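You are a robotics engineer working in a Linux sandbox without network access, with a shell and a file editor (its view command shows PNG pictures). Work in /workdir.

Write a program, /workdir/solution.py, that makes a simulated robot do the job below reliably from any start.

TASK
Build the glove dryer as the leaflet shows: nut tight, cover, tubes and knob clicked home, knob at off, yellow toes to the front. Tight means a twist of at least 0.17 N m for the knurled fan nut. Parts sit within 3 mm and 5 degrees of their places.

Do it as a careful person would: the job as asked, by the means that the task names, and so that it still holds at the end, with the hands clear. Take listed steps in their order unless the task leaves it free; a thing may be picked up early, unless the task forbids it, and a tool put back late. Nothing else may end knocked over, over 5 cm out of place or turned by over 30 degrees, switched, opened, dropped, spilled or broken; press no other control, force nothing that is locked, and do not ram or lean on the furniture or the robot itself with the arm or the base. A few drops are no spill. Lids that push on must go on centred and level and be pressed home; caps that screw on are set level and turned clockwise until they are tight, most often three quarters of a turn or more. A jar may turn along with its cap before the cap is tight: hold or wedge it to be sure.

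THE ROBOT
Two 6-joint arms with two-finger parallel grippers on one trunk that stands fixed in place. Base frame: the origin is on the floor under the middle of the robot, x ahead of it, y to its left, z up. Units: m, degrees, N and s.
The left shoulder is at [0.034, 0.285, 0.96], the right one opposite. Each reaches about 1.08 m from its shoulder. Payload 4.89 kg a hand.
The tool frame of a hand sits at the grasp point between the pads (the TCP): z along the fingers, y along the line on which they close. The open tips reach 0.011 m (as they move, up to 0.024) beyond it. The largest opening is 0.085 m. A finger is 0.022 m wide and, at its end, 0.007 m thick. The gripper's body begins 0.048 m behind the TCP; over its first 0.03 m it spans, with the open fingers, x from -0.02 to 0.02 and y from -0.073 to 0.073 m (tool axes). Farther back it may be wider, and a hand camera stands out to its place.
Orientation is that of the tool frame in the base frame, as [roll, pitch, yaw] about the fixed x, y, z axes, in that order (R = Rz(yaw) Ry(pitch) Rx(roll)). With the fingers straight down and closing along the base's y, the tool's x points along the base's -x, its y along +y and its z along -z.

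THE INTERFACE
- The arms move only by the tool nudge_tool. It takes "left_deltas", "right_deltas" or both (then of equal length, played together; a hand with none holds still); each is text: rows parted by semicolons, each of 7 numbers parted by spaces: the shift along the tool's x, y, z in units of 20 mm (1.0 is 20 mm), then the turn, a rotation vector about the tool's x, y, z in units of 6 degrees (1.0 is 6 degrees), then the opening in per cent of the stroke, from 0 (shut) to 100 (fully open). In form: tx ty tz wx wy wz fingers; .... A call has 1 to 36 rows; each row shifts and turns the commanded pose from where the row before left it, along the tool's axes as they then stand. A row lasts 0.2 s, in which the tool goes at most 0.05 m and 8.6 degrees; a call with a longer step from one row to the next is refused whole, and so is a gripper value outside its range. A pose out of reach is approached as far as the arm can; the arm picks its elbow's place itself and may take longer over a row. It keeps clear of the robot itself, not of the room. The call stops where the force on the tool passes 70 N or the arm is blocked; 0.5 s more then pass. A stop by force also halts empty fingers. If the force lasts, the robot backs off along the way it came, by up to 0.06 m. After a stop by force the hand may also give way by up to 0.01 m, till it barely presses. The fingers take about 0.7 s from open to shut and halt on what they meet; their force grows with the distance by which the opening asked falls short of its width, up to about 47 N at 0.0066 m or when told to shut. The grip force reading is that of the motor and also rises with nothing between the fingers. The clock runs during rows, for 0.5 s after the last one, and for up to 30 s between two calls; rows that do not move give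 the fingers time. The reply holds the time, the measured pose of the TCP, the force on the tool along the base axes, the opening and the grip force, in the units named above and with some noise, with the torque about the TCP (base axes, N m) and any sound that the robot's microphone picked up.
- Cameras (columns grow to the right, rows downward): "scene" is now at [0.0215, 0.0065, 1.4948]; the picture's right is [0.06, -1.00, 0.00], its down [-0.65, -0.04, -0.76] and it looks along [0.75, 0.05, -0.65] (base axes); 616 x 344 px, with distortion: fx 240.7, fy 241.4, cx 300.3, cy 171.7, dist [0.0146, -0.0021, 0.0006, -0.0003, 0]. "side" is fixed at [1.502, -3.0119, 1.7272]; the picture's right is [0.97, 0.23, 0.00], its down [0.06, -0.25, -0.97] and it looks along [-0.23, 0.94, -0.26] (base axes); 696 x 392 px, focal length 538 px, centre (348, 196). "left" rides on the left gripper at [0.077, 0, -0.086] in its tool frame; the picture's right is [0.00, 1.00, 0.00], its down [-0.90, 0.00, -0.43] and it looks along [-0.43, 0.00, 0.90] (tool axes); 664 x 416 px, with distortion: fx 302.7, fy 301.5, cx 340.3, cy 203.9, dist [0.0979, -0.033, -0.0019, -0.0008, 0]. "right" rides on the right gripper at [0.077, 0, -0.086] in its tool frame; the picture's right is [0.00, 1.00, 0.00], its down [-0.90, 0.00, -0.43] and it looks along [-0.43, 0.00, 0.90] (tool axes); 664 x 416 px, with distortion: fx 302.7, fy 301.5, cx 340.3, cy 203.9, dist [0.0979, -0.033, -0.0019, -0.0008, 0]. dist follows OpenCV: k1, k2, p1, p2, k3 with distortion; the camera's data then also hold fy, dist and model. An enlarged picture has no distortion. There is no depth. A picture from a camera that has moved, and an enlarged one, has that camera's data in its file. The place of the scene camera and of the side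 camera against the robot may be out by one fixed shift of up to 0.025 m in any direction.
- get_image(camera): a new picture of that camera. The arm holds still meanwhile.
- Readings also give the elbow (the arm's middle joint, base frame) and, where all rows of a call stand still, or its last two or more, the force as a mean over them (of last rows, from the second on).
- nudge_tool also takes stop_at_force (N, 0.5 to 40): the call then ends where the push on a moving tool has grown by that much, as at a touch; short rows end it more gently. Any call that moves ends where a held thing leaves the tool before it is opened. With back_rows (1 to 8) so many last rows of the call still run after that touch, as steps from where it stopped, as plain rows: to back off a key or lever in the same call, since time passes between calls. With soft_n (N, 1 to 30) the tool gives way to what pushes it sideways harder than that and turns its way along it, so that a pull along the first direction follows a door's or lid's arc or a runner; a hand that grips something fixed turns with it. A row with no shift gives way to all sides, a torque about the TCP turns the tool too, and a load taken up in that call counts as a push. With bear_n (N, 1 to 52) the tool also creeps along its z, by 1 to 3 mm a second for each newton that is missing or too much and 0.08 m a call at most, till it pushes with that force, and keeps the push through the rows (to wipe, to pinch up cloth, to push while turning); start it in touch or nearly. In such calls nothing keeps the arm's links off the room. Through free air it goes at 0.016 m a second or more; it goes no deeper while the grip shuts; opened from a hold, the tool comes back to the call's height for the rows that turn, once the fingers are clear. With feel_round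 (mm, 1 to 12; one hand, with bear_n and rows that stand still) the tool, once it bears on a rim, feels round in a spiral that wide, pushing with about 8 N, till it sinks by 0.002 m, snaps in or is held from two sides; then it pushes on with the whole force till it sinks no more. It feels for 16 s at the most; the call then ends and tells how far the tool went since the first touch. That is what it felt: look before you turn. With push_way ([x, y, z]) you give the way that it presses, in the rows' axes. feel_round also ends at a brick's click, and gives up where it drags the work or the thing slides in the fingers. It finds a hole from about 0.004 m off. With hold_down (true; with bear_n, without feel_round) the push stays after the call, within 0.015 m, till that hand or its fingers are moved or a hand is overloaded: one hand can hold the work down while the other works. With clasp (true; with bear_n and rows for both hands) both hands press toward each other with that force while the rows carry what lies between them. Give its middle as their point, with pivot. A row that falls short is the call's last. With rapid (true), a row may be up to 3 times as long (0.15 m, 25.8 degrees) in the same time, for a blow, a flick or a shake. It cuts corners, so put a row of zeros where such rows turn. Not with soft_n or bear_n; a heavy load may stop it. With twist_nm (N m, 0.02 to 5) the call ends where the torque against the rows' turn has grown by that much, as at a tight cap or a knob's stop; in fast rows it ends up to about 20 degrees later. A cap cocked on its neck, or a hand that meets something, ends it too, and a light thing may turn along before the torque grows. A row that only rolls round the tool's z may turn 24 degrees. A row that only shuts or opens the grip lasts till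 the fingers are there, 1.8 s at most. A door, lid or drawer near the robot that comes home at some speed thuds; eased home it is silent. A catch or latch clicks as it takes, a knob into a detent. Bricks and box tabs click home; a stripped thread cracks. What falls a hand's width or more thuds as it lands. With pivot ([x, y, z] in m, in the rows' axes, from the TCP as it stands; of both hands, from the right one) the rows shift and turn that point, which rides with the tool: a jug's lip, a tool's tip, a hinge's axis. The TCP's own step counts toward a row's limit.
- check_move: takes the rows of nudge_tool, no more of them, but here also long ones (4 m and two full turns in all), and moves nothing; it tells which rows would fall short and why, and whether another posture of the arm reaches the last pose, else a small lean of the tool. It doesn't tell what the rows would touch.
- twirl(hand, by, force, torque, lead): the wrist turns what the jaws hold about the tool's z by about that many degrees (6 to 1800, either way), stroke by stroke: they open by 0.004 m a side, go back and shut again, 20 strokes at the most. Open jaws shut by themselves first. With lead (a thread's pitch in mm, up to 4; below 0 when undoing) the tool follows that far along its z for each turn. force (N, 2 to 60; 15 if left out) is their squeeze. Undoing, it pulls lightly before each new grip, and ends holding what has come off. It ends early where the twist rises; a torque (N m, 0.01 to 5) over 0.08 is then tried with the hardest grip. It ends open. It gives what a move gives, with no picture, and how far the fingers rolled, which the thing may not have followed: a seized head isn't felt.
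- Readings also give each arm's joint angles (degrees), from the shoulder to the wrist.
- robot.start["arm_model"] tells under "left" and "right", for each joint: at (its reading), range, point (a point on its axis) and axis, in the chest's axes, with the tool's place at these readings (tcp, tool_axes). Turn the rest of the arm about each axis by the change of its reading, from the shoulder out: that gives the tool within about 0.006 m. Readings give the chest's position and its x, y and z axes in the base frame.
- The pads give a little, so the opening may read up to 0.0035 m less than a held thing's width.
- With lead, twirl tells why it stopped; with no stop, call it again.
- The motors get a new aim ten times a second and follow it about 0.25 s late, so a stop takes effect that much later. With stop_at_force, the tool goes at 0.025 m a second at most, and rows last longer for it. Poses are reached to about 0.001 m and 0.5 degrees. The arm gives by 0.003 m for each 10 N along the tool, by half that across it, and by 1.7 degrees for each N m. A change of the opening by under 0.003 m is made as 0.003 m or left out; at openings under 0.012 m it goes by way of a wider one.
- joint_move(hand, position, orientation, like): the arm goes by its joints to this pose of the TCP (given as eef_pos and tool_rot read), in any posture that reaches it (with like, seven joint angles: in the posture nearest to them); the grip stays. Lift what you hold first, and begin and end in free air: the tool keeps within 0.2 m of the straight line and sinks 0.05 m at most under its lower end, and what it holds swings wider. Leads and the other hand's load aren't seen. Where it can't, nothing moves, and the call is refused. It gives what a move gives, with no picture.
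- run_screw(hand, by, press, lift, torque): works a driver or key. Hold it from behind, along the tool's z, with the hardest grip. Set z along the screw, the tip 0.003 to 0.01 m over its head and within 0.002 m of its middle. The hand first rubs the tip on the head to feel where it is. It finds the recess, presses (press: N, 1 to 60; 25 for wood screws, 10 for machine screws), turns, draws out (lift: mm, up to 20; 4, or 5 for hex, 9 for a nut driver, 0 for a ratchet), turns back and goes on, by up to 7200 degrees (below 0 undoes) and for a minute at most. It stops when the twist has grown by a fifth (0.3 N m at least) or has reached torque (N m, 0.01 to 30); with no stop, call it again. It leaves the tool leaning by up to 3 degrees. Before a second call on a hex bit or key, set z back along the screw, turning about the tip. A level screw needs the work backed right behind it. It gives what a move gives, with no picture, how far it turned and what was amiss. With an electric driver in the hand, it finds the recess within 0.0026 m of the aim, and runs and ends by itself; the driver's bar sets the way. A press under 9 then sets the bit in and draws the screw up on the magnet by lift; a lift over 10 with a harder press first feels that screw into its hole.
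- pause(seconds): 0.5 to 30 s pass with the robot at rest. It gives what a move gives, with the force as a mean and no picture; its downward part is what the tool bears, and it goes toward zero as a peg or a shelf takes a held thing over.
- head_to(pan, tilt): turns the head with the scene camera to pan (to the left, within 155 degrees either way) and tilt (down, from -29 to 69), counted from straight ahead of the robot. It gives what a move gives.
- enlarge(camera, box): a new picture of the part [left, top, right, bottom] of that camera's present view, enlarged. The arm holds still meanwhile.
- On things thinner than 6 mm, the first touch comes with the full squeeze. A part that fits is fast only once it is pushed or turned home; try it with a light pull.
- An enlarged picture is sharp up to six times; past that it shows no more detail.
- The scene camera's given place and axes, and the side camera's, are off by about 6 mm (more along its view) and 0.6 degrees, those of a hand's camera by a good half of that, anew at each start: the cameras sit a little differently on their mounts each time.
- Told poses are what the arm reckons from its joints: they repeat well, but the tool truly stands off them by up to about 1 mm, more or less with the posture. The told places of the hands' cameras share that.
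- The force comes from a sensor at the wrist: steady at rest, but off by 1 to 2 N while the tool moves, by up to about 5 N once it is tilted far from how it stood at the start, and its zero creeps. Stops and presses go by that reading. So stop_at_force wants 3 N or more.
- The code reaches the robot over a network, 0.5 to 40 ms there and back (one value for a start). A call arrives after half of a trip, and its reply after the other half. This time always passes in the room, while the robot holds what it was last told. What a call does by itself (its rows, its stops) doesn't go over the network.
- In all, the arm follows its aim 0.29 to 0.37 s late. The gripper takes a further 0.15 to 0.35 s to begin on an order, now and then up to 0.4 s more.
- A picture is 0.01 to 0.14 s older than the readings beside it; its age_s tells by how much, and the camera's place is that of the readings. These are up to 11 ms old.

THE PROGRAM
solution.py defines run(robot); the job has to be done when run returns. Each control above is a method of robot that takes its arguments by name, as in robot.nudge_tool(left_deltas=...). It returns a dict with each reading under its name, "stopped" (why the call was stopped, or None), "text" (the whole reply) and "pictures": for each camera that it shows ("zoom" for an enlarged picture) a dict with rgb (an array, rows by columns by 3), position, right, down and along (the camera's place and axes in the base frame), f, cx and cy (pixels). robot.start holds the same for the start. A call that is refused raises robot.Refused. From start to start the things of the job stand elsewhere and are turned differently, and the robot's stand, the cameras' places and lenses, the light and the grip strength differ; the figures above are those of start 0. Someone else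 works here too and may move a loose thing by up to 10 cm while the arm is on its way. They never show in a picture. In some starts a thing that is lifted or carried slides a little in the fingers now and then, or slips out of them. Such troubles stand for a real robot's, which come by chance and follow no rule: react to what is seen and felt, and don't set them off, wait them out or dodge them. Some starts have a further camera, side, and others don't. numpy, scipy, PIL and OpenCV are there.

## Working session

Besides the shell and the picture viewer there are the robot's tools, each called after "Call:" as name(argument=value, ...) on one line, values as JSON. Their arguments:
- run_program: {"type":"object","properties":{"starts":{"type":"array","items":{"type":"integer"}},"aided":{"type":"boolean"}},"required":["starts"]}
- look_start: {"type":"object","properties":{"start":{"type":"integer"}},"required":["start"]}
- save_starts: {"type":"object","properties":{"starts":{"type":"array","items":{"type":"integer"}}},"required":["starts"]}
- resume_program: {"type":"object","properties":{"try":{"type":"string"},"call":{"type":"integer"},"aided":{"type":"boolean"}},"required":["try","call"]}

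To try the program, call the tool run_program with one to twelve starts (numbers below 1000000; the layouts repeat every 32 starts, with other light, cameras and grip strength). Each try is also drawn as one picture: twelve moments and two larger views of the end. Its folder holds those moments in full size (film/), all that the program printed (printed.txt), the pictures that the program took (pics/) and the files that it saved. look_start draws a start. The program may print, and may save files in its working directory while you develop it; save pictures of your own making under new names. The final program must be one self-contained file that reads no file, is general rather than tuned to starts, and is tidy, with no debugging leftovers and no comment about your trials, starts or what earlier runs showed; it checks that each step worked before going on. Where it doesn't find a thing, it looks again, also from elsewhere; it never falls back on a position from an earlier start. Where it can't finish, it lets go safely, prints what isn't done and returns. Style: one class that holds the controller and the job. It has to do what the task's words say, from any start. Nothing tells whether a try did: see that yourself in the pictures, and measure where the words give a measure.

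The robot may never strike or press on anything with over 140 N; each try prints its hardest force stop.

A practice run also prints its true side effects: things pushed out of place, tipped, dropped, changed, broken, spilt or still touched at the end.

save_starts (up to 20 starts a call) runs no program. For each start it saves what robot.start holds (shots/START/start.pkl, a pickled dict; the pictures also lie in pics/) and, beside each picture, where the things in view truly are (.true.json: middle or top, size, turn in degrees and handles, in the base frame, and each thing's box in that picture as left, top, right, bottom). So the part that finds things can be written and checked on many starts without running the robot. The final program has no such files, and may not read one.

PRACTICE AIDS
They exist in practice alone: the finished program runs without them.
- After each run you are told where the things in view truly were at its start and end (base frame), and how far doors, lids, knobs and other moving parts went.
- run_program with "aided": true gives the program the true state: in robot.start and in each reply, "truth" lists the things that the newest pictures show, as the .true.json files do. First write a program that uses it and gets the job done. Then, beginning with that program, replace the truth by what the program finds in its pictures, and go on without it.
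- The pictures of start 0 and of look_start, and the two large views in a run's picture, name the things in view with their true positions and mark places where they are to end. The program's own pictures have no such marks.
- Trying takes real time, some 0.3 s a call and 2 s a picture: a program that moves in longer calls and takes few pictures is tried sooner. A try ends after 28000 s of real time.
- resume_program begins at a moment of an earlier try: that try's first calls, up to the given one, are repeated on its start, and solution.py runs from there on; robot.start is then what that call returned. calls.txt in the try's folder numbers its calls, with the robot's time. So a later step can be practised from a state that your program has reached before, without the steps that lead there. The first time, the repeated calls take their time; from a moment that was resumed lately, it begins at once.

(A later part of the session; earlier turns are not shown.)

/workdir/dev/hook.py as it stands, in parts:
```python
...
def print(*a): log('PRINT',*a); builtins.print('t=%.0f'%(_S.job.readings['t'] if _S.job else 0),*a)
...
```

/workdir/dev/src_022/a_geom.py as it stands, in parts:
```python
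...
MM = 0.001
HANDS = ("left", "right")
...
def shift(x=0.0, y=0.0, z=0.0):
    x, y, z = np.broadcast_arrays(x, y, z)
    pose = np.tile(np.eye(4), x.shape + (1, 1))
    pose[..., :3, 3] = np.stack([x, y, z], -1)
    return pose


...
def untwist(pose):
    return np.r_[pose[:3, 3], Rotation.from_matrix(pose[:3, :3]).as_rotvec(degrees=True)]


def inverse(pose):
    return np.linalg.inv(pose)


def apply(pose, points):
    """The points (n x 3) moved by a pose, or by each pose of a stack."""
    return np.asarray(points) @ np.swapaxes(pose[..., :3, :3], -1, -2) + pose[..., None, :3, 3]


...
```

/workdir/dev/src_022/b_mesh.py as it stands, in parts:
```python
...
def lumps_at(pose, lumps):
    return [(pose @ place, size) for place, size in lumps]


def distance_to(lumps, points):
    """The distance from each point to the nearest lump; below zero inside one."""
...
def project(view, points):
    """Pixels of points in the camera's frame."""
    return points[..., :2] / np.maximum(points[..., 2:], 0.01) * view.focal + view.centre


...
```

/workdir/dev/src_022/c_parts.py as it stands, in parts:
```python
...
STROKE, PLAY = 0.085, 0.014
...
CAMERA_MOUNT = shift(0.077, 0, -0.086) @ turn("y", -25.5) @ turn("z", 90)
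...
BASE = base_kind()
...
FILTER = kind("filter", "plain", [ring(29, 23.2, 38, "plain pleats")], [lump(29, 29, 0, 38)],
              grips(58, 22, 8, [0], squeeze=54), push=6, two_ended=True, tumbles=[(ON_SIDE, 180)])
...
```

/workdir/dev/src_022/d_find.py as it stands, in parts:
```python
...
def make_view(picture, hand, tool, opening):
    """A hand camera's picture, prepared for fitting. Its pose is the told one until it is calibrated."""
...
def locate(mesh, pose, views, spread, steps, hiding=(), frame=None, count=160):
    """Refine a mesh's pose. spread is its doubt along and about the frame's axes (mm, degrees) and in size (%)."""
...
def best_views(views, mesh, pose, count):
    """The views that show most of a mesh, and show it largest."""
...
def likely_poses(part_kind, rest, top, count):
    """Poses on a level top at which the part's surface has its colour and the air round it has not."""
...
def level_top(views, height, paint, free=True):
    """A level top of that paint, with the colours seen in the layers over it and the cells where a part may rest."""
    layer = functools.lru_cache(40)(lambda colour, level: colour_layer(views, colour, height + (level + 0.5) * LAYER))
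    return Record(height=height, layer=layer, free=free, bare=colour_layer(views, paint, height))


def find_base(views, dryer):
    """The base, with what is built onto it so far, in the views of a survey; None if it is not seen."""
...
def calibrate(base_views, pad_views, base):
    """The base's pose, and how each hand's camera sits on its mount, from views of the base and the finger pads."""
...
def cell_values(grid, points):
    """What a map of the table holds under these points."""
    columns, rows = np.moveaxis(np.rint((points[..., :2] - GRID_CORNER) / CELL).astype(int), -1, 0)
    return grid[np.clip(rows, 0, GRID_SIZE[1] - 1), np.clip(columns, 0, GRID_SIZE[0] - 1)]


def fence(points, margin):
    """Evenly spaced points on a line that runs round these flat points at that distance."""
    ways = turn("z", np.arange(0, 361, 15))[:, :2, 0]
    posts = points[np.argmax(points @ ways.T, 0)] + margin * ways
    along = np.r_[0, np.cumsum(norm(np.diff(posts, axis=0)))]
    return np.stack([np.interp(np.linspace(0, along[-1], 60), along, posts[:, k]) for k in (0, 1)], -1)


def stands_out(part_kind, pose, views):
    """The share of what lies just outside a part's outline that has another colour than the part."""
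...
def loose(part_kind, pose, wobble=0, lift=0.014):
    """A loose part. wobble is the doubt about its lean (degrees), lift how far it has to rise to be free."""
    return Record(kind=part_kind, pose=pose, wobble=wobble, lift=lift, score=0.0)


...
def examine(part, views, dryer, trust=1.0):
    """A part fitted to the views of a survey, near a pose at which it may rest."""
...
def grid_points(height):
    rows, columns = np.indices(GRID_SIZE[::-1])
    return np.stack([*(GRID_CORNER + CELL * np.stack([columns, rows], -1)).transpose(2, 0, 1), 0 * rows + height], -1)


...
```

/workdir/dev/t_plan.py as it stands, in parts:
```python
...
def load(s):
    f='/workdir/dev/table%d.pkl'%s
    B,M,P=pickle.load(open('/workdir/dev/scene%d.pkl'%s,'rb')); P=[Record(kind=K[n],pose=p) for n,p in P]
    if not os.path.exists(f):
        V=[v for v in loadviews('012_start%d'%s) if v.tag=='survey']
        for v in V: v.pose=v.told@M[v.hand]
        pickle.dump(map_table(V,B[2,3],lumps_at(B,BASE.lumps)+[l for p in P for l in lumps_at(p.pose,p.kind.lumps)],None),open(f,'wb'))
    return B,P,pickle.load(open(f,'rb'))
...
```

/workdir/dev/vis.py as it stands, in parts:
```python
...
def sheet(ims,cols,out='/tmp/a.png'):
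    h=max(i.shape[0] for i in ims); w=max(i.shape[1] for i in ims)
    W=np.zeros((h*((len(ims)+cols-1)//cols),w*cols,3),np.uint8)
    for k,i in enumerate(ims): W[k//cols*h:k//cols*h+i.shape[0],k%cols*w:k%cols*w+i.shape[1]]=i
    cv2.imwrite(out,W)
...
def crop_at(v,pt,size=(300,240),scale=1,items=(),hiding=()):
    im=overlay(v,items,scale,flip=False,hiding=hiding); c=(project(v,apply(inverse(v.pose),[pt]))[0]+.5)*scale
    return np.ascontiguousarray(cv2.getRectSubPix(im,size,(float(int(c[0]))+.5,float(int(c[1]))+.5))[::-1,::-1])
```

```bash
cd /workdir && ls dev; cat dev/hook.py; cat dev/mk.sh; sed -n 1,70p runs/025_start1340/calls.txt | cut -c1-220; cat runs/025_start1340/pics/002_zoom.json
```

```text
cal.pkl
e1.py
e2.py
e3.py
e4.py
e5.py
e6.py
e7.py
e8.py
ed.py
ev.sh
falls.py
final_022.py
fitdims.py
fitpads.py
fitparts.py
hook.py
lg.sh
lib0.py
lib1.py
mk.sh
px.pkl
rect.py
scene128.pkl
scene129.pkl
scene130.pkl
scene132.pkl
scene133.pkl
scene135.pkl
scene142.pkl
scene146.pkl
scene147.pkl
scene157.pkl
scores.py
seats.py
seats2.py
shape.py
sheet.py
src_020
src_021
src_022
sum.sh
t_far.py
t_find.py
t_hand.py
t_hand2.py
t_job.py
t_map.py
t_plan.py
t_risk.py
t_route.py
t_see.py
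t_survey.py
table128.pkl
table129.pkl
table130.pkl
table132.pkl
table133.pkl
table135.pkl
table142.pkl
table146.pkl
table147.pkl
table157.pkl
vis.py


# ===== development hook (not part of the final program) =====
import builtins, glob, os, pickle, sys, time, traceback
np.set_printoptions(suppress=True,linewidth=200,precision=4)
_log=open('log.txt','a',buffering=1); os.makedirs('v',exist_ok=True)
_S=Record(n=0,calls=0,job=None,truth=None,depth=0,last=None,tf=None)
MAX_SWEEPS=7; RESUME=None; DROPS={}; STOP_AFTER=None
def log(*a): builtins.print('  '*_S.depth+' '.join(str(x) for x in a),file=_log)
def print(*a): log('PRINT',*a); builtins.print('t=%.0f'%(_S.job.readings['t'] if _S.job else 0),*a)
_NAMES={'glove dryer base':'base','knurled fan nut':'fan nut','air filter':'filter','fan cover':'cover','timer knob':'knob','scent cartridge':'cartridge','seal collar':'collar','short air tube':'short tube','long air tube':'long tube'}
def _vs(kind,pose):
    if not _S.truth: return ''
    c=apply(pose,[kind.mesh.centre])[0]; m=[t for t in _S.truth if _NAMES.get(t['name'],t['name'])==kind.name and 'centre' in t]
    if not m: return 'truth-'
    t=min(m,key=lambda t:norm(c-t['centre'])); d=(c-t['centre'])*1e3
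    return 'truth-' if norm(d)>70 else 'est-true %s yaw %.1f'%(d.round(1),wrap(heading(pose[:3,0])-t.get('yaw',0),kind.period or 1e-3))
def _fmt(x):
    if isinstance(x,np.ndarray) and x.shape==(4,4): return '<%.4f %.4f %.4f l%.0f h%.0f>'%(*x[:3,3],lean(x),heading(x[:3,0]))
    if isinstance(x,Record):
        if hasattr(x,'grip') and hasattr(x,'end'): return 'MOVE(%s %s %s tool%s w%.0f -> %s tool%s cost %.1f %s)'%(x.part.kind.name,x.hand,_fmt(x.start),_fmt(x.start@x.grip.pose),x.grip.width*1e3,_fmt(x.end),_fmt(x.end@x.grip.pose),x.cost,'site' if x.place else 'table')
        if hasattr(x,'support'): return 'fit(sup %.2f match %.2f seen %d vals %s%s)'%(x.support,getattr(x,'match',0),x.seen,(x.values[:7]*[1e3,1e3,1e3,1,1,1,100]).round(1),' beside %.1f above %.1f lean %.1f turned %.1f'%(x.beside*1e3,x.above*1e3,x.leans,x.turned) if hasattr(x,'beside') else '')
        if hasattr(x,'kind'): return '[%s %s]'%(x.kind.name,_fmt(x.pose))
        if hasattr(x,'pyramid'): return 'view%d'%x.n
        if hasattr(x,'vias'): return 'route(room %.0f cost %.2f %s)'%(x.room*1e3,x.cost,' '.join(map(_fmt,x.vias)))
        return getattr(x,'name','R')
    if isinstance(x,(list,tuple)): return '[%s]'%' '.join(map(_fmt,x)) if len(x)<4 else '[%d]'%len(x)
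    if isinstance(x,float): return '%.4g'%x
    return '.' if isinstance(x,np.ndarray) else str(x)
_make_view=make_view
def make_view(picture,hand,tool,opening):
    v=_make_view(picture,hand,tool,opening); v.n=_S.n; _S.n+=1; j=_S.job
    p={k:picture[k] for k in ('position','right','down','along','f','cx','cy')}
    p.update(jpg=cv2.imencode('.jpg',np.ascontiguousarray(picture['rgb']),[cv2.IMWRITE_JPEG_QUALITY,97,cv2.IMWRITE_JPEG_SAMPLING_FACTOR,cv2.IMWRITE_JPEG_SAMPLING_FACTOR_444])[1],hand=hand,tool=tool,width=opening,truth=_S.truth,mounts=j.mounts,base=j.base,filled=[p.filled for p in j.places],call=_S.calls,
             load=j.load and (j.load.kind.name,j.load.pose),parts=[(q.kind.name,q.pose) for q in j.parts])
    pickle.dump(p,open('v/%03d.pkl'%v.n,'wb')); return v
_call=GloveDryer.call
def call(self,control,**k):
    t=self.readings['t']; _S.calls+=1
    try: r=_call(self,control,**k)
    except Exception as e: log('#%d'%_S.calls,control,'RAISED',repr(e)[:300]); raise
    if r.get('truth'): _S.truth=r['truth']
    if control=='enlarge': return r
    hs=[h for h in HANDS if h+'_deltas' in k or k.get('hand')==h]; o={a:(round(b,1) if isinstance(b,float) else b) for a,b in k.items() if not a.endswith('deltas') and a not in('hand','push_way')}
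    heard=[l for l in r['text'].splitlines() if l.startswith('heard')]
    log('#%d t%.0f'%(_S.calls,r['t']),'' if control=='nudge_tool' else control,' '.join('%s%s %s w%.1f/%.1f g%.0f F%s'%(h[0].upper(),k.get(h+'_deltas','').count(';')+1,_fmt(self.tool(h)),self.width(h)*1e3,self.opening[h]*1e3,r[h+'_grasp_force'],np.round(r[h+'_contact_force']).astype(int)) for h in hs),o or '',('STOP '+r['stopped'][:150]) if r['stopped'] else '',*heard)
    return r
GloveDryer.call=call
def _dump(j):
    if _S.last is not j.table: _S.tf=os.path.abspath('v/table%04d.pkl'%_S.calls); pickle.dump(j.table,open(_S.tf,'wb')); _S.last=j.table
    pickle.dump(dict(base=j.base,tablefile=os.path.basename(_S.tf),flags=[(p.filled,p.fast,p.checked) for p in j.places],filled=[p.filled for p in j.places],parts=[(q.kind.name,q.pose) for q in j.parts],extra=[(q.wobble,q.lift) for q in j.parts],mounts=j.mounts,aim=j.aim,opening=j.opening,sweeps=j.sweeps,n=_S.n),open('v/state%04d.pkl'%_S.calls,'wb'))
def _wrap(owner,name,enter=True,skip=0):
    f=getattr(owner,name,None) if owner else globals().get(name)
    if not f: return
    def g(*a,**k):
        d=name+'('+', '.join(map(_fmt,a[skip:]))+')'; t=time.process_time()
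        if name=='next_move':
            _dump(a[0])
            if STOP_AFTER is not None and sum(p.checked for p in a[0].places)>=STOP_AFTER: raise Stuck('DEV: stop')
        if enter: log(d); _S.depth+=1
        try: r=f(*a,**k)
        finally:
            if enter: _S.depth-=1
        dt=time.process_time()-t
        if not enter: log(d,'=',_fmt(r),'cpu %.1f'%dt if dt>1 else '')
        if name=='look_at_part': log('  now',_fmt(a[2]),_vs(a[2].kind,a[2].pose))
        if name=='find_in_hand': log('  ',_fmt(r.pose),'moved',(untwist(inverse(a[1])@r.pose)*[1e3,1e3,1e3,1,1,1]).round(1),_vs(a[0],r.pose))
        if name=='trim_to_mark': log('  MARK',a[1].n,'%.1f'%wrap(heading(r[:3,0])-heading(a[0][:3,0])),_vs(KNOB,r))
        if name=='find_at_place': log('  AT',a[0].kind.name,[v.n for v in a[2]],_vs(a[0].kind,r.pose))
        if name=='calibrate': log('  mounts',[(untwist(m)*[1e3,1e3,1e3,1,1,1]).round(1) for m in r[1].values()])
        if name=='take_stock' and a[0].base is not None:
            j=a[0]; log('base',_fmt(j.base),_vs(BASE,j.base),'parts',len(j.parts),'of',len(j.open_places())); [log('  ',_fmt(p),'%.2f'%getattr(p,'score',0),_vs(p.kind,p.pose)) for p in j.parts]
        return r
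    if owner: setattr(owner,name,g)
    else: globals()[name]=g
for _n in 'survey take_stock park pick bring_over let_go set_down install insert tighten press_home adjust secure free_hands look_at_part withdraw slide_dryer'.split(): _wrap(GloveDryer,_n,True,1)
_wrap(GloveDryer,'next_move',False,1)
for _n in 'find_in_hand find_at_place plan_route calibrate trim_to_mark'.split(): _wrap(None,_n,False,9)
_locate=locate
def locate(*a,**k):
    r=_locate(*a,**k); n=sys._getframe(1).f_code.co_name
    if n in('look_at_part','refit_base'): log('see' if n[0]=='l' else 'base',_fmt(a[2]),_fmt(r),_vs(BASE,r.pose) if n[0]=='r' else '')
    return r
_best_fit=best_fit
def best_fit(*a,**k):
    r=_best_fit(*a,**k)
    if sys._getframe(1).f_code.co_name=='look_at_part': log('see',_fmt(a[2]),_fmt(r))
    return r
_sweep=GloveDryer.sweep
def sweep(self):
    if self.sweeps>=MAX_SWEEPS: raise Stuck('DEV: enough sweeps')
    return _sweep(self)
GloveDryer.sweep=sweep
_insert=GloveDryer.insert
def insert(self,place,goal):
    r=_insert(self,place,goal); log('SEAT',place.kind.name,r,'miss',((self.tool(self.load.hand)-goal)[:3,3]*1e3).round(1),'tilt %.0f'%(180-lean(goal)),'fast',place.fast); return r
GloveDryer.insert=insert
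_bring=GloveDryer.bring_over
def bring_over(self,end,height):
    n=self.load.kind.name
    if DROPS.get(n):
        share=DROPS[n].pop(0)
        if share:
            hand=self.load.hand; goal=end@inverse(self.load.pose); goal=raised(hand,goal,goal[2,3]+height)
            rt=plan_route(self.scene(),hand,self.aim[hand],goal,self.opening[hand],outer_points(self.load.kind,self.load.pose)); vs=rt.vias or [self.aim[hand],goal]
            self.move({hand:vs[0]}); self.move({hand:blend(hand,vs[0],vs[1],np.array([share]))[0]}); log('DEV DROP',n); self.set_fingers(hand,self.width(hand)+.006); self.mind_load()
    return _bring(self,end,height)
GloveDryer.bring_over=bring_over
def _resume(j,robot):
    run,c=RESUME; d=pickle.load(open('/workdir/runs/%s/v/state%04d.pkl'%(run,c),'rb')); K={p.kind.name:p.kind for p in j.places}
    j.table=pickle.load(open('/workdir/runs/%s/v/%s'%(run,d['tablefile']),'rb')); j.base,j.mounts,j.aim,j.opening,j.sweeps=(d[k] for k in('base','mounts','aim','opening','sweeps'))
    for p,f in zip(j.places,d['flags']): p.filled,p.fast,p.checked=f
    j.set_filled(j.places[0],j.places[0].filled); j.parts=[loose(K[n],p,*e) for (n,p),e in zip(d['parts'],d['extra'])]; j.up_to_date=True; _S.calls=c; _S.n=d['n']
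    robot.start['pictures']={h:{'rgb':np.zeros((416,664,3))} for h in HANDS}
def run(robot):
    j=_S.job=GloveDryer(robot); _S.truth=robot.start.get('truth'); t=time.time()
    try:
        if RESUME: _resume(j,robot)
        j.build()
    except Exception: log(traceback.format_exc()); builtins.print(traceback.format_exc()[-600:])
    import resource
    log('END t %.0f calls %d views %d cpu %.0f real %.0f MB %.0f'%(j.readings['t'],_S.calls,_S.n,time.process_time(),time.time()-t,resource.getrusage(0).ru_maxrss/1024))
#!/bin/bash
# mk.sh       -> solution.py with the logging hook;   mk.sh final -> the plain program
cd /workdir; if [ "$1" = final ]; then cat src/[a-f]_*.py > solution.py; else cat src/[a-f]_*.py dev/hook.py $1 > solution.py; fi
python3 -m py_compile solution.py && wc -l solution.py
1 1.9 s nudge_tool
2 1.9 s enlarge
3 1.9 s enlarge
4 1.9 s enlarge
5 2.0 s enlarge
6 3.8 s nudge_tool
7 3.8 s enlarge
8 3.9 s enlarge
9 3.9 s enlarge
10 3.9 s enlarge
11 5.6 s nudge_tool
12 5.6 s enlarge
13 5.6 s enlarge
14 5.7 s enlarge
15 5.7 s enlarge
16 7.2 s nudge_tool
17 7.2 s enlarge
18 7.2 s enlarge
19 7.2 s enlarge
20 7.2 s enlarge
21 8.9 s nudge_tool
22 8.9 s enlarge
23 8.9 s enlarge
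24 9.0 s enlarge
25 9.0 s enlarge
26 10.9 s nudge_tool
27 10.9 s enlarge
28 10.9 s enlarge
29 10.9 s enlarge
30 11.0 s enlarge
31 12.9 s nudge_tool
32 12.9 s enlarge
33 12.9 s enlarge
34 12.9 s enlarge
35 13.0 s enlarge
36 14.6 s nudge_tool
37 14.6 s enlarge
38 14.7 s enlarge
39 14.7 s enlarge
40 14.7 s enlarge
41 20.0 s nudge_tool
42 20.0 s enlarge
43 20.0 s enlarge
44 22.9 s nudge_tool
45 22.9 s enlarge
46 22.9 s enlarge
47 24.8 s nudge_tool
48 24.8 s enlarge
49 27.5 s nudge_tool
50 27.5 s enlarge
51 32.8 s nudge_tool
52 36.5 s nudge_tool
53 36.5 s enlarge
54 36.5 s enlarge
55 39.6 s nudge_tool
56 39.6 s enlarge
57 39.7 s enlarge
58 41.6 s nudge_tool
59 41.6 s enlarge
60 44.5 s nudge_tool
61 44.5 s enlarge
62 66.3 s nudge_tool
63 68.3 s nudge_tool
64 68.3 s enlarge
65 68.4 s enlarge
66 68.4 s enlarge
67 68.4 s enlarge
68 70.1 s nudge_tool
69 70.1 s enlarge
70 70.1 s enlarge
{"position": [0.425, 0.1599, 1.2057], "right": [0.2573, 0.9664, 0.0026], "down": [0.873, -0.2336, 0.4282], "along": [0.4143, -0.1078, -0.9037], "f": 517.5, "cx": 554.6, "cy": 336.0, "age_s": 0.107}
```

```bash
cd /workdir && cat src/f_job.py | sed -n 420,800p
```

```text
            self.parts.pop()

    def install(self, place, end):
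        """Put the load in its place and seat it."""
        hand, part_kind, on_base = self.load.hand, place.kind, inverse(self.base) @ end
        self.worked_on = place
        for _ in range(3):
            view = self.bring_over(self.base @ on_base, place.travel + 0.035)
            if not self.refit_base([view], [(part_kind.mesh, view.tool @ self.load.pose)]):
                raise Lost("the base is not where it was")
            goal = self.tool_for(self.base @ on_base, place.travel + 0.004)
            if goal is None or not self.load.seen:
                raise Setback(f"the {part_kind.name} sits awkwardly in the fingers")
            on_base = inverse(self.base) @ goal @ self.load.pose
            free_at = goal[2, 3] + place.travel + 0.012
            if self.insert(place, goal) or not self.pull_to(hand, raised(hand, self.aim[hand], free_at)):
                break
        else:
            raise Setback(f"the {part_kind.name} does not go in")
        self.set_filled(place, True)
        self.let_go()
        self.look_at_place(hand, place)
        place.mends = 0

    def insert(self, place, goal):
        """Lower the load to the goal, feeling for the way in where it catches; tells whether it went in."""
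        hand, part_kind = self.load.hand, place.kind
        rests_at = THREAD_LENGTH if part_kind is NUT else 0
        in_by = place.travel - 3 * MM if part_kind is CARTRIDGE else rests_at + (3.2 if part_kind is NUT else 5) * MM

        def is_in():
            return place.fast or self.tool(hand)[2, 3] - goal[2, 3] < in_by

        place.felt_home = False
        if self.travel(hand, shift(0, 0, place.travel + 0.004) @ goal, guard=6):
            return False
        at_rest = self.force(hand)
        self.move({hand: shift(0, 0, rests_at - 2 * MM) @ goal}, 1.6 * MM, guard=4)
        for _ in range(2):
            if not is_in():
                self.bear(hand, 10, rows=3, feel_round=4)
        if not is_in():
            return False
        self.press(hand, part_kind.push, at_rest)
        place.felt_home = part_kind.push <= 10 and self.tool(hand)[2, 3] - goal[2, 3] < 2.5 * MM
        if part_kind is not NUT:
            return True
        # The nut looks much the same either way up, but upside down it slides past the thread.
        if self.tool(hand)[2, 3] - goal[2, 3] < THREAD_LENGTH / 2:
            load, over = self.load, flip(NUT_HEIGHT)
            load.pose, load.origin = load.pose @ over, load.origin @ over
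            load.grip = flipped([load.grip], NUT_HEIGHT)[0]
            raise Setback("the fan nut is upside down")
        place.fast = self.tighten(hand)
        return place.fast

    def tighten(self, hand):
        """Run the nut down its thread until it resists with more than the twist asked for; else undo it."""
        top, stop = self.tool(hand)[2, 3], ""
        for _ in range(4):
            stop = stop or self.call("twirl", hand=hand, by=900, force=20, torque=NUT_TORQUE, lead=1.0)["stopped"] or ""
            self.aim[hand], self.opening[hand] = self.tool(hand), self.width(hand)
        if "rose to the torque" in stop and top - self.tool(hand)[2, 3] > 2 * MM:
            return True
        self.mind_load()
        for _ in range(2):
            stop = self.call("twirl", hand=hand, by=-1500, force=30, lead=-1.0)["stopped"]
            self.aim[hand] = self.tool(hand)
            if stop:
                break
        self.set_fingers(hand, 0)
        return False

    # ----- Making sure that a part is home -------------------------------------------------

    def secure(self, place):
        """Judge a part at its place by its newest views; if it is not home, push it, turn it or take it as loose."""
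        part_kind, views, place.views = place.kind, place.views, []
        if not views:
            raise Lost(f"the {part_kind.name} has to be looked at again")
        self.worked_on = place
        self.set_filled(place, False)
        self.refit_base(views, [(part_kind.mesh, self.base @ place.pose)])
        found = find_at_place(place, self.dryer(), views, place.close_up)
        if found.score < 0.25 and (part_kind is KNOB or not place.fast):
            self.set_filled(place, place.fast)
            raise Lost(f"the {part_kind.name} is not seen at its place")
        if not place.fast and (found.beside > 3.5 * MM or found.leans > 6 or place.mends > 2 or part_kind is NUT):
            self.parts.append(loose(part_kind, found.pose, 2, place.travel + 0.012))
            raise Setback(f"the {part_kind.name} does not sit right")
        self.set_filled(place, True)
        # One view tells less about a part's height than the hand has felt, and little about a glove nozzle's heading.
        if len(views) == 1:
            may_turn, may_rise = 6 if part_kind is GLOVE else 2.2, 12 if place.felt_home else 3
        else:
            may_turn, may_rise = 4.2 if part_kind is KNOB else 3.3, 3.5
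        leeway = min(place.mends, 2)
        if part_kind.presses and not place.fast:
            self.press_home(place, found.above)
        elif abs(found.turned) > may_turn + leeway or (not place.fast and found.above > (may_rise + leeway / 2) * MM):
            self.adjust(place, found)
        else:
            place.checked = True

    def press_home(self, place, above):
        """Press on a part's top with the finger tips until it clicks."""
        place.mends += 1
        hold = best_hold(self.scene(empty=place), place.kind, place.kind.presses, [self.base @ place.pose], 0.02)
        if not hold:
            raise Lost(f"the {place.kind.name} cannot be pressed home")
        hand, grip, pose = hold
        goal = pose @ grip.pose
        self.make_way_for(hand)
        self.set_fingers(hand, grip.width)
        self.travel(hand, raised(hand, goal, goal[2, 3] + max(above, 0) + 0.014))
        at_rest = self.force(hand)
        self.move({hand: shift(0, 0, -4 * MM) @ goal}, 2 * MM, guard=4)
        self.press(hand, 51, at_rest)
        self.move({hand: shift(0, 0, 0.01) @ self.aim[hand]}, 4 * MM)
        self.opening[hand] = 0.05
        self.move({hand: raised(hand, self.aim[hand] @ shift(0, 0, -0.04), 0)}, 0.012)
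        self.look_at_place(hand, place)

    def adjust(self, place, found):
        """Take hold of a part where it sits, turn it toward its proper heading and push it down."""
        place.mends += 1
        part_kind, axis = place.kind, self.base @ place.pose
        pose, by = axis @ shift(0, 0, max(found.above, 0)) @ turn("z", found.turned), -np.clip(found.turned, -40, 40)
        hold = best_hold(self.scene(empty=place), part_kind, part_kind.grips, [pose, pose @ turn("z", by)], 0)
        if not hold:
            raise Lost(f"the {part_kind.name} cannot be put right")
        hand, grip, pose = hold
        self.stand_off(hand, grip, pose)
        self.close_on(hand, grip, part_kind, pose)
        self.load.origin = None
        at_rest = self.force(hand)
        self.move({hand: axis @ turn("z", by) @ inverse(axis) @ self.aim[hand]}, 1 * MM, guard=10)
        if not place.fast:
            self.press(hand, min(37, 2 * part_kind.push), at_rest)
        self.let_go()
        self.look_at_place(hand, place)

    # ----- The job -----------------------------------------------------------------------

    def most_hemmed_in(self, places):
        """Of the open places, the one that would be hardest to get at once the others are filled."""
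        def loss(place):
            now, later = (site_options(self.scene(filled=filled), place, self.base).costs.min()
                          for filled in ([], [other for other in places if other is not place]))
            return min(later, 50) - 0.9 * min(now, 50)

        return max(places, key=loss) if len(places) > 1 else places[0]

    def move_aside(self, part):
        """The best move that brings a part to a handier spot of the table."""
        place = next(place for place in self.open_places() if place.kind is part.kind)
        move = plan_move(self.scene(part), part, place, self.base, by_way_of_table=True)
        return move if move.effort < 6 else min(move, plan_fetch(self.scene(part), part), key=lambda move: move.cost)

    def clearing_move(self, part, place=None):
        """The best move that takes away another part which keeps the hands from this one or from its place."""
        holds = {hand: pinches(part, hand) for hand in HANDS}

        def barred(*without):
            scene = self.scene(part, *without)
            efforts = [pinch_costs(scene, part, hand, holds[hand]).min(initial=np.inf) for hand in HANDS]
            return np.isinf(min(pick_cost(scene, part.kind, part.pose), *efforts)
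                            + (site_options(scene, place, self.base).costs.min() if place else 0))

        in_the_way = [] if barred(*self.parts) else self.parts
        for other in in_the_way:
            fewer = [third for third in in_the_way if third is not other]
            in_the_way = in_the_way if barred(*fewer) else fewer
        return min(map(self.move_aside, in_the_way), key=lambda move: move.cost, default=Record(cost=np.inf))

    def rescue_move(self, parts):
        """A move that helps to fetch a part which would be hard to get at once the dryer has grown, or None."""
        for part in parts:
            last = max(k for k, place in enumerate(self.places) if place.kind is part.kind)
            grown = Record(table=self.table, lumps=self.dryer(self.places[:last]).lumps)
            later = pick_cost(grown, part.kind, part.pose)
            if later > 4.5 and later >= pick_cost(self.scene(part), part.kind, part.pose) + 2.5:
                move = self.move_aside(part)
                if np.isfinite(move.cost) and move.effort + pick_cost(grown, part.kind, move.end) < later - 2:
                    return move
                move = self.clearing_move(part) if np.isinf(later) else Record(cost=np.inf)
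                if np.isfinite(move.cost):
                    return move
        return None

    def next_move(self, step):
        """The move that best serves to fill one more place of this step."""
        place = self.most_hemmed_in([place for place in step if not place.filled])
        parts = [part for part in self.parts if part.kind is place.kind]
        if not parts:
            raise Lost(f"no {place.kind.name} is in sight")
        best = min((plan_move(self.scene(part), part, place, self.base) for part in parts), key=lambda move: move.cost)
        if np.isfinite(best.cost):
            return best.place and self.rescue_move(part for part in self.parts if part is not best.part) or best
        for part in parts:
            move = self.clearing_move(part, place)
            if np.isinf(move.cost) and np.isinf(pick_cost(self.scene(part), part.kind, part.pose)):
                move = self.move_aside(part)
            if np.isfinite(move.cost):
                return move
        raise Lost(f"no {place.kind.name} can be brought to its place")

    def needed_slide(self, step):
        """Shifts of the dryer that bring a part within reach which it screens; in the last check, the one back."""
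        if step is self.places:
            return [-sum(self.slides)] if norm(sum(self.slides)) > 0.02 else []
        alone = self.scene(*self.parts)
        for part in self.parts if self.cover.fast and len(self.slides) < 6 else ():
            if np.isinf(pick_cost(alone, part.kind, part.pose)) and np.isinf(plan_fetch(alone, part).cost):
                legs = plan_slide(self.table, self.dryer(), self.parts, part)
                if legs:
                    return legs
        return []

    def slide_dryer(self, legs):
        """Take the dryer by its cover and slide it over the table."""
        hold = best_hold(self.scene(empty=self.cover), COVER, COVER.grips, [self.base @ self.cover.pose], 0)
        if not hold:
            raise Lost("the dryer cannot be taken hold of")
        hand, grip, pose = hold
        self.stand_off(hand, grip, pose)
        if not self.refit_base([self.look(hand)]):
            raise Lost("the base is not where it was")
        pose[:3, 3] = (self.base @ self.cover.pose)[:3, 3]
        self.close_on(hand, grip, COVER, pose)
        self.load.origin, self.up_to_date = None, False
        for leg in legs:
            start = self.tool(hand)
            blocked = self.move({hand: shift(*leg) @ self.aim[hand]}, 4 * MM, guard=35)
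            self.slides.append((self.tool(hand) - start)[:3, 3] * [1, 1, 0])
            self.base = shift(*self.slides[-1]) @ self.base
            if blocked:
                raise Lost("the dryer does not slide")
        self.let_go()

    def carry_out(self, move):
        """Make a move; a grip with which it fails is less favoured from then on."""
        try:
            self.pick(move)
            if move.place:
                self.install(move.place, move.end)
            else:
                self.set_down(move.end)
        except Setback:
            move.grip.penalty += 0.7
            raise

    def free_hands(self):
        """After a setback: draw the hands away from what they are near, and put the load on the table."""
        if self.load:
            load, hand, origin = self.load, self.load.hand, self.load.origin
            above = raised(hand, self.aim[hand], min(self.aim[hand][2, 3] + 0.03, SURVEY_HEIGHT))
            if origin is not None and self.pull_to(hand, above):
                elsewhere = resting_places(self.scene(), load.kind, rest_like(load.kind, origin), 5)
                ends = np.concatenate([[origin], elsewhere])
                costs = tool_costs(self.scene(), hand, ends @ load.grip.pose, [load.grip] * len(ends), 0.008)
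                self.set_down(ends[np.argmin(costs + 5 * (np.arange(len(ends)) == 0))])
            else:
                self.let_go()
            return
        for hand in HANDS:
            if self.aim[hand][2, 3] < SURVEY_HEIGHT - 0.06:
                self.move({hand: raised(hand, self.aim[hand] @ shift(0, 0, -0.05), 0)}, 0.012, guard=15)

    def do_step(self, step):
        """Fill and check the places of one step, getting over setbacks on the way."""
        setbacks, tidy = 0, True
        for _ in range(20 + 10 * len(step)):
            if all(place.checked for place in step):
                return
            try:
                if not tidy:
                    self.free_hands()
                    tidy = True
                if not self.up_to_date:
                    self.survey()
                unchecked = [place for place in self.places if place.filled and not place.checked]
                legs = self.needed_slide(step) if step is self.places or not unchecked else []
                if legs:
                    self.slide_dryer(legs)
                elif unchecked:
                    self.secure(unchecked[0])
                else:
                    self.carry_out(self.next_move(step))
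            except Setback as trouble:
                print("trying again, as", trouble)
                setbacks, tidy = setbacks + 1, False
                self.up_to_date &= not isinstance(trouble, Lost)
                if setbacks > 6 + len(step):
                    break
        raise Stuck("too many tries have failed")

    def withdraw(self):
        """Leave the hands empty and clear of the work."""
        for _ in range(3):
            try:
                if self.load:
                    self.free_hands()
                for hand in HANDS if self.table else ():
                    self.park(hand)
                return
            except Setback as trouble:
                print("withdrawing:", trouble)

    def build(self):
        """Do the leaflet's steps in their order, check the whole, and leave the hands clear."""
        try:
            for step in self.steps:
                self.do_step(step)
            # What a later step may have brushed against is checked once more.
            for place in self.places:
                place.checked, place.mends = place.kind not in (KNOB, CARTRIDGE, GLOVE, BOOT), 0
            self.up_to_date = False
            self.do_step(self.places)
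            print("the glove dryer is built")
        except Stuck as reason:
            not_done = [place.kind.name for place in self.places if not place.checked]
            print(f"stopped, as {reason}; not done:", ", ".join(not_done))
        finally:
            self.withdraw()


def run(robot):
    GloveDryer(robot).build()
```

```bash
cd /workdir && cat dev/vis.py; cat dev/t_find.py; cat dev/t_map.py; ls runs/025_start1340/pics/*zoom.png | wc -l; grep -n -A14 "^FILTER" src/c_parts.py; grep -n -B1 -A22 "^def kind" src/c_parts.py; grep -n "CAMERA_MOUNT =" -A3 src/*.py
```

```text
import pickle,json,sys,time,glob
import os
os.environ['OMP_NUM_THREADS']='1'; os.environ['OPENBLAS_NUM_THREADS']='1'
for _f in sorted(glob.glob('/workdir/src/[a-f]_*.py')): exec(compile(open(_f).read(),_f,'exec'))
np.set_printoptions(suppress=True,linewidth=170,precision=4)
def mkview(p):
    v=make_view(p,p['hand'],p['tool'],p['width']); v.tag=p.get('tag'); v.width=p['width']; v.truth=p.get('truth'); v.rgb=v.pyramid[1]
    if 'pose' in p: v.pose=p['pose']
    return v
def loadviews(d): return [mkview(p) for p in pickle.load(open(f'/workdir/runs/{d}/views.pkl','rb'))]
def overlay(view,items,scale=1,count=900,crop=None,flip=True,hiding=()):
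    im=cv2.resize(np.ascontiguousarray(view.rgb[...,::-1]),None,fx=scale,fy=scale,interpolation=cv2.INTER_CUBIC)
    allp=[]
    for mesh,pose in items:
        T=inverse(view.pose)@pose
        if apply(T,mesh.corners)[:,2].max()<0.02: continue
        p,n=outline(mesh,T,view,count,screens_in(view,hiding))
        px=(project(view,apply(T,p))+0.5)*scale-0.5; allp.append(px)
        for u,v in np.rint(px).astype(int): im[v,u]=(255,0,255)
    if crop:
        c=np.vstack(allp[:1]) if allp and len(allp[0]) else np.array([view.size*scale/2]); c=(c.min(0)+c.max(0))/2; im=cv2.getRectSubPix(im,crop,(float(int(c[0]))+.5,float(int(c[1]))+.5))
    return np.ascontiguousarray(im[::-1,::-1]) if flip else im
def label(im,t): cv2.putText(im,t,(2,13),0,.45,(255,255,255),3); cv2.putText(im,t,(2,13),0,.45,(0,0,0),1); return im
def sheet(ims,cols,out='/tmp/a.png'):
    h=max(i.shape[0] for i in ims); w=max(i.shape[1] for i in ims)
    W=np.zeros((h*((len(ims)+cols-1)//cols),w*cols,3),np.uint8)
    for k,i in enumerate(ims): W[k//cols*h:k//cols*h+i.shape[0],k%cols*w:k%cols*w+i.shape[1]]=i
    cv2.imwrite(out,W)
def truth(s):
    th={}
    for f in glob.glob(f'/workdir/shots/{s%32}/pics/*.true.json'):
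        for t in json.load(open(f))['things']: th[(t['name'],tuple(t['centre']))]=t
    return list(th.values())
NAMES={'glove dryer base':BASE,'fan':FAN,'knurled fan nut':NUT,'air filter':FILTER,'fan cover':COVER,'timer knob':KNOB,'scent cartridge':CARTRIDGE,'seal collar':COLLAR,'short air tube':SHORT_TUBE,'long air tube':LONG_TUBE,'glove nozzle':GLOVE,'boot nozzle':BOOT}
WANTED=[s.kind for st in leaflet_steps() for s in st]
K={k.name:k for k in WANTED}
def rv(run,n):
    p=pickle.load(open(f'/workdir/runs/{run}/v/{n:03d}.pkl','rb')); p['rgb']=cv2.imdecode(p['jpg'],1)
    v=mkview(p); v.p=p; v.n=n
    if p['mounts']: v.pose=v.told@p['mounts'][v.hand]
    return v
def crop_at(v,pt,size=(300,240),scale=1,items=(),hiding=()):
    im=overlay(v,items,scale,flip=False,hiding=hiding); c=(project(v,apply(inverse(v.pose),[pt]))[0]+.5)*scale
    return np.ascontiguousarray(cv2.getRectSubPix(im,size,(float(int(c[0]))+.5,float(int(c[1]))+.5))[::-1,::-1])
exec(open('/workdir/dev/vis.py').read())
S=[int(a) for a in sys.argv[1:]] or (128,129,130,132,133,135,142,146,147,157)
_ex=examine; C=[]
def examine(*a):
    r=_ex(*a); C.append(r); return r
for s in S:
    V=loadviews(glob.glob('/workdir/runs/0*_start%d'%s)[0].split('/')[-1]); SV=[v for v in V if v.tag=='survey']; t=time.process_time(); C.clear()
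    B=find_base(SV,BASE.mesh).pose; t1=time.process_time()
    B,M=calibrate([v for v in V if v.tag=='base']+best_views(SV,BASE.mesh,B,8),B); t2=time.process_time()
    for v in V: v.pose=v.told@M[v.hand]
    P=find_parts(SV,WANTED,BASE.mesh,B); t3=time.process_time()
    pickle.dump((B,M,[(p.kind.name,p.pose) for p in P]),open('/workdir/dev/scene%d.pkl'%s,'wb'))
    tr=truth(s); b=[t for t in tr if 'base' in t['name']][0]
    print(s,'base',((B[:3,3]-[*b['centre'][:2],.74])*1e3).round(1),wrap(heading(B[:3,0])-b['yaw']).round(1),'n',len(P),'cands',len(C),'t %.1f %.1f %.1f'%(t1-t,t2-t1,t3-t2))
    o=[]
    for p in P:
        c=apply(p.pose,[p.kind.mesh.centre])[0]; m=[t for t in tr if NAMES[t['name']] is p.kind]
        e=min(m,key=lambda t:norm(c-t['centre'])) if m else None
        d=norm((c-e['centre'])[:2])*1e3 if e else 999
        o.append('%s %.2f%s'%(p.kind.name[:5],p.score,'' if d<3 else ' ?' if 'tube' in p.kind.name and d>30 else ' !%.0f'%d)+(' y%.0f'%wrap(heading(p.pose[:3,0])-e['yaw'],p.kind.period) if p.kind.period and abs(wrap(heading(p.pose[:3,0])-e['yaw'],p.kind.period))>3 else ''))
    print('   ',', '.join([x for x in o if '!' in x or ' y' in x]+o[-3:]))
    print('    rest:',', '.join('%s %.2f (%.2f %.2f)'%(p.kind.name[:5],p.score,*p.pose[:2,3]) for p in sorted([c for c in C if not any(overlap(c,p) for p in P)],key=lambda p:-p.score)[:4]))
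    print('    tubes:',', '.join('%s %.2f%s'%(p.kind.name[:5],p.score,''.join('/%.2f'%c.score for c in sorted([c for c in C if c is not p and 'tube' in c.kind.name and overlap(c,p) and c.kind is not p.kind],key=lambda c:-c.score)[:1])) for p in P if 'tube' in p.kind.name))
exec(open('/workdir/dev/vis.py').read())
import re
def surveys(run):
    """(views, state) of each survey in a run"""
    ps=[(int(f[-7:-4]),pickle.load(open(f,'rb'))) for f in sorted(glob.glob(f'/workdir/runs/{run}/v/[0-9]*.pkl'))]
    hi=[n for n,p in ps if abs(p['tool'][2,3]-1.12)<.003 and p['f']>400 and not p['load']]
    out=[]; k=0
    while k+31<len(hi):
        if hi[k+31]==hi[k]+31: out.append(list(range(hi[k],hi[k]+32))); k+=32
        else: k+=1
    sts=[pickle.load(open(f,'rb')) for f in sorted(glob.glob(f'/workdir/runs/{run}/v/state*.pkl'))]
    for ns in out:
        st=next((s for s in sts if s.get('n',1e9)>ns[-1]),None)
        if st: 
            vs=[rv(run,n) for n in ns]
            for v in vs: v.pose=v.told@st['mounts'][v.hand]
            yield vs,st
def pic(views,T,name):
    h=T.height; acc=np.zeros((*GRID_SIZE[::-1],3),np.float32); n=np.zeros(GRID_SIZE[::-1],np.float32)
    im=np.dstack([colour_layer(views,'plain',h)*255,colour_layer(views,'wood',h)*160,colour_layer(views,'wood',h)*200]).astype(np.uint8)
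    for m,c in ((T.leaflet<0,(0,0,255)),(T.edge>0,(0,255,0)),(T.clutter<0,(255,255,255))):
        cv2.drawContours(im,cv2.findContours(m.astype(np.uint8),cv2.RETR_LIST,cv2.CHAIN_APPROX_NONE)[0],-1,c,1)
    return label(np.ascontiguousarray(im.transpose(1,0,2)[::-1,::-1]),name)
if __name__=='__main__':
    ims=[]
    for run in sys.argv[1:]:
        if run.isdigit():
            vs=[v for v in loadviews('012_start'+run) if v.tag=='survey']; exec(open('/workdir/dev/t_plan.py').read().rsplit("if __name__",1)[0].split('\n',1)[1]); B,P,T=load(int(run))
            ims.append(pic(vs,map_table(vs,B[2,3],lumps_at(B,BASE.lumps)+[l for p in P for l in lumps_at(p.pose,p.kind.lumps)]),run)); continue
        for k,(vs,st) in enumerate(surveys(run)):
            B=st['base']; lumps=lumps_at(B,BASE.lumps)+[l for n,p in st['parts'] for l in lumps_at(p,K[n].lumps)]
            ims.append(pic(vs,map_table(vs,B[2,3],lumps),run[-3:]+'/%d'%k))
            if k>=int(os.environ.get('N',2)): break
    sheet(ims,5)
786
167:FILTER = kind("filter", "plain", [ring(29, 23.2, 38, "plain pleats")], [lump(29, 29, 0, 38)],
168-              grips(58, 22, 8, [0], squeeze=54), push=6, two_ended=True, tumbles=[(ON_SIDE, 180)])
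169-COVER = kind("cover", "dark",
170-             [loft([(0, 0), (0, 33.2), (8, 33.2), (35, 33.2), (43, 33.2), (45, 31.2), (45, 11.3), (61, 11.3), (61, 0)],
171-                   "dark dark slots dark dark dark dark dark")],
172-             [lump(33.2, 33.2, 0, 45), lump(11.5, 11.5, 45, 61)],
173-             grips(23.6, 53, 4, [0], [-10, 0, 10]) + from_both_ends(grips(66.4, 31, 8, [0], penalty=0.3), 45),
174-             push=37, presses=grips(0, 65, 4, [0]), tumbles=[(ON_SIDE, 360), (ON_HEAD, 0, 8)])
175-KNOB_MARK = solid(patch(1.5, 6.5, "red", (0, 7.5, 16.3)))
176-KNOB = kind("knob", "plain",
177-            [loft([(0, 3), (0, 16), (16, 14.2), (16, 0)], "plain"), loft([(0, 0), (0, 3)], "dark"), KNOB_MARK.skin],
178-            [lump(15.5, 15.5, 0, 16)], grips(30, 9, 4, ALL_ROUND) + flipped(grips(31, 7, 4, ALL_ROUND), 16),
179-            period=360, push=44, presses=grips(0, 20, 4, ALL_ROUND), tumbles=[(turn("y", 93), 360, 3), (ON_HEAD, 0)])
180-CARTRIDGE = kind("cartridge", "purple", [block(17.5, 7.5, 0, 40, "purple")], [lump(18, 8, 0, 40, 1)],
181-                 grips(16, 32, 7, ACROSS_Y) + grips(36, 32, 4, ACROSS_X), period=180, push=37, two_ended=True,
111-
112:def kind(name, colour, skins, lumps, holds=(), period=0, push=10, presses=(), two_ended=False, tumbles=(), squashed=()):
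113-    """A kind of part. It looks the same after a turn by period (0: it is round), and push (N) seats it.
114-
115-    A part that has to click home has presses: ways to set the finger tips on its top.
116-    tumbles are the ways in which it may rest when it is not upright; squashed is a soft part's shape in the fingers.
117-    """
118-    mesh = solid(*skins)
119-    spins = turn("z", np.arange(0, 360, period) if period else ALL_ROUND)
120-    if two_ended:
121-        spins = np.concatenate([spins, spins @ shift(0, 0, 2 * mesh.centre[2]) @ turn("x", 180)])
122-    return Record(name=name, colour=colour, mesh=mesh, lumps=lumps, period=period, spins=spins, push=push,
123-                  two_ended=two_ended, mesh_in_hand=solid(*squashed) if squashed else mesh,
124-                  grips=[grip for grip in holds if clears_part(fitted(grip, mesh), lumps)],
125-                  presses=[fitted(grip, mesh) for grip in presses if lean(grip.pose) > 125],
126-                  rests=[rest_on(mesh, *way) for way in [(np.eye(4), period), *tumbles]])
127-
128-
129-def base_kind():
130-    bends = np.radians([0, 30, 60, 90])
131-    rim = [(4.5 * (1 - np.cos(bend)), 4.5 * (1 - np.sin(bend))) for bend in bends]
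132-    rim += [(DECK - height, inset) for height, inset in rim[::-1]]
133-    skins = [loft([(height, 150 - inset, 100 - inset, 0) for height, inset in rim] + [(DECK, 0)], "green", sides=4),
134-             loft([(DECK, 23.2), (64, 23.2), (65, 22.2), (65, 0)], "dark"),
src/c_parts.py:9:CAMERA_MOUNT = shift(0.077, 0, -0.086) @ turn("y", -25.5) @ turn("z", 90)
src/c_parts.py-10-
src/c_parts.py-11-
src/c_parts.py-12-def finger_reach(opening):
```

```bash
cd /workdir && cat > dev/replay.py <<'EOF'
# replay the surveys of any run (hooked or not) from its pics/ folder
exec(open('/workdir/dev/vis.py').read())
def pic(run,n):
    p=json.load(open(f'/workdir/runs/{run}/pics/{n:03d}_zoom.json')); p['rgb']=cv2.imread(f'/workdir/runs/{run}/pics/{n:03d}_zoom.png')[...,::-1]; return p
def cam(p):
    T=shift(*p['position']); T[:3,:3]=Rotation.from_matrix(np.stack([p[a] for a in('right','down','along')],-1)).as_matrix(); return T
def zview(run,n,hand,width=STROKE):
    p=pic(run,n); v=make_view(p,hand,cam(p)@inverse(CAMERA_MOUNT),width); v.n=n; v.rgb=v.pyramid[1]; return v
def sweeps(run):
    """call numbers of the 32 pictures of each sweep"""
    c=[l.split() for l in open(f'/workdir/runs/{run}/calls.txt')]; s=''.join('e' if l[3]=='enlarge' else 'n' for l in c)
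    import re
    return [[int(c[k][0]) for k in range(*m.span()) if s[k]=='e'] for m in re.finditer(r'(n+eeee(?!e)){8}',s)],c,s
def sweep_views(run,ns): return [zview(run,n,HANDS[k//2%2]) for k,n in enumerate(ns)]
def calibrated(run):
    S,c,s=sweeps(run); V=sweep_views(run,S[0]); B=find_base(V,BASE.mesh).pose
    k=S[0][-1]; bv,pv=[],[]; hand=0; last=k
    while k<len(s) and s[k:k+4]!='eeee' and len(bv)<8:
        if s[k]=='e':
            p=pic(run,k+1)
            if s[k-1]=='n':
                if bv and s[k-2]=='n' and s[k+1]=='e': 
                    if hand: break
                    hand=1
                if abs(p['f']-V[0].focal)>40: break
                bv.append(zview(run,k+1,HANDS[hand]))
            else: pv.append(zview(run,k+1,HANDS[hand]))
        k+=1
    B,M=calibrate(bv+best_views(V,BASE.mesh,B,8),pv,B)
    for v in V: v.pose=v.told@M[v.hand]
    return S,V,B,M
EOF
cat > /tmp/r1.py <<'EOF'
exec(open('/workdir/dev/replay.py').read())
run='025_start1340'
S,V,B,M=calibrated(run); print(len(S),[s[0] for s in S],B[:3,3],[(untwist(m)*[1e3,1e3,1e3,1,1,1]).round(1) for m in M.values()])
pickle.dump((S,B,M),open('/tmp/r1.pkl','wb'))
dryer=Record(pose=B,mesh=BASE.mesh,lumps=lumps_at(B,BASE.lumps))
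T=shift(.75,.42,B[2,3])
top=level_top(V,B[2,3],'wood',distance_to(dryer.lumps,grid_points(B[2,3]+.01))>.005)
for pose in likely_poses(FILTER,FILTER.rests[0],top,30):
    ground=cell_values(top.bare,fence(apply(pose,FILTER.mesh.corners)[:,:2],12*MM))
    print(pose[:3,3],np.mean(ground>.2))
r=examine(loose(FILTER,T),V,dryer); print('true start',r.pose[:3,3],r.score)
ground=cell_values(top.bare,fence(apply(T,FILTER.mesh.corners)[:,:2],12*MM)); print('ground',np.mean(ground>.2),ground.round(1))
bv=best_views(V,FILTER.mesh,T,6); res=locate(FILTER.mesh,T,bv,[3,3,0,0,0,0,1.5],(2,2,1,1),count=80); print(res.support,res.match,res.seen,stands_out(FILTER,res.pose,bv))
ims=[]
for v in bv:
    ims.append(crop_at(v,T[:3,3]+[0,0,.02],(200,200),1))
for paint in('plain','wood'):
  for v in bv:
    c=(project(v,apply(inverse(v.pose),[T[:3,3]+[0,0,.02]]))[0]); m=cv2.resize(v.colours[paint],None,fx=2,fy=2)
    ims.append(cv2.cvtColor(np.ascontiguousarray(cv2.getRectSubPix(m,(200,200),(float(c[0]),float(c[1])))[::-1,::-1]),8))
sheet(ims,len(bv))
EOF
python3 /tmp/r1.py
```

```text
Traceback (most recent call last):
  File "/tmp/r1.py", line 3, in <module>
    S,V,B,M=calibrated(run); print(len(S),[s[0] for s in S],B[:3,3],[(untwist(m)*[1e3,1e3,1e3,1,1,1]).round(1) for m in M.values()])
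            ~~~~~~~~~~^^^^^
  File "<string>", line 16, in calibrated
  File "<string>", line 14, in sweep_views
  File "<string>", line 8, in zview
  File "<string>", line 4, in pic
FileNotFoundError: [Errno 2] No such file or directory: '/workdir/runs/025_start1340/pics/012_zoom.json'
```

```bash
cd /workdir && ls runs/025_start1340/pics/*zoom.png | sed 's/.*\///;s/_zoom.png//' | sort -n | head -90 | tr '\n' ' '; echo; grep enlarge runs/025_start1340/calls.txt | cut -d' ' -f1 | head -90 | tr '\n' ' '; grep -c enlarge runs/025_start1340/calls.txt
```

```text
002 003 004 005 007 008 009 010 013 014 015 016 018 019 020 021 023 024 025 026 029 030 031 032 034 035 036 037 039 040 041 042 045 046 048 049 051 054 058 059 062 063 065 067 071 072 073 074 076 077 078 079 082 083 084 085 087 088 089 090 092 093 094 095 098 099 100 101 103 104 105 106 108 109 110 111 114 115 116 117 119 120 121 122 124 125 126 127 130 131 
2 3 4 5 7 8 9 10 12 13 14 15 17 18 19 20 22 23 24 25 27 28 29 30 32 33 34 35 37 38 39 40 42 43 45 46 48 50 53 54 56 57 59 61 64 65 66 67 69 70 71 72 74 75 76 77 79 80 81 82 84 85 86 87 89 90 91 92 94 95 96 97 99 100 101 102 104 105 106 107 109 110 111 112 114 115 116 117 119 120 786
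```

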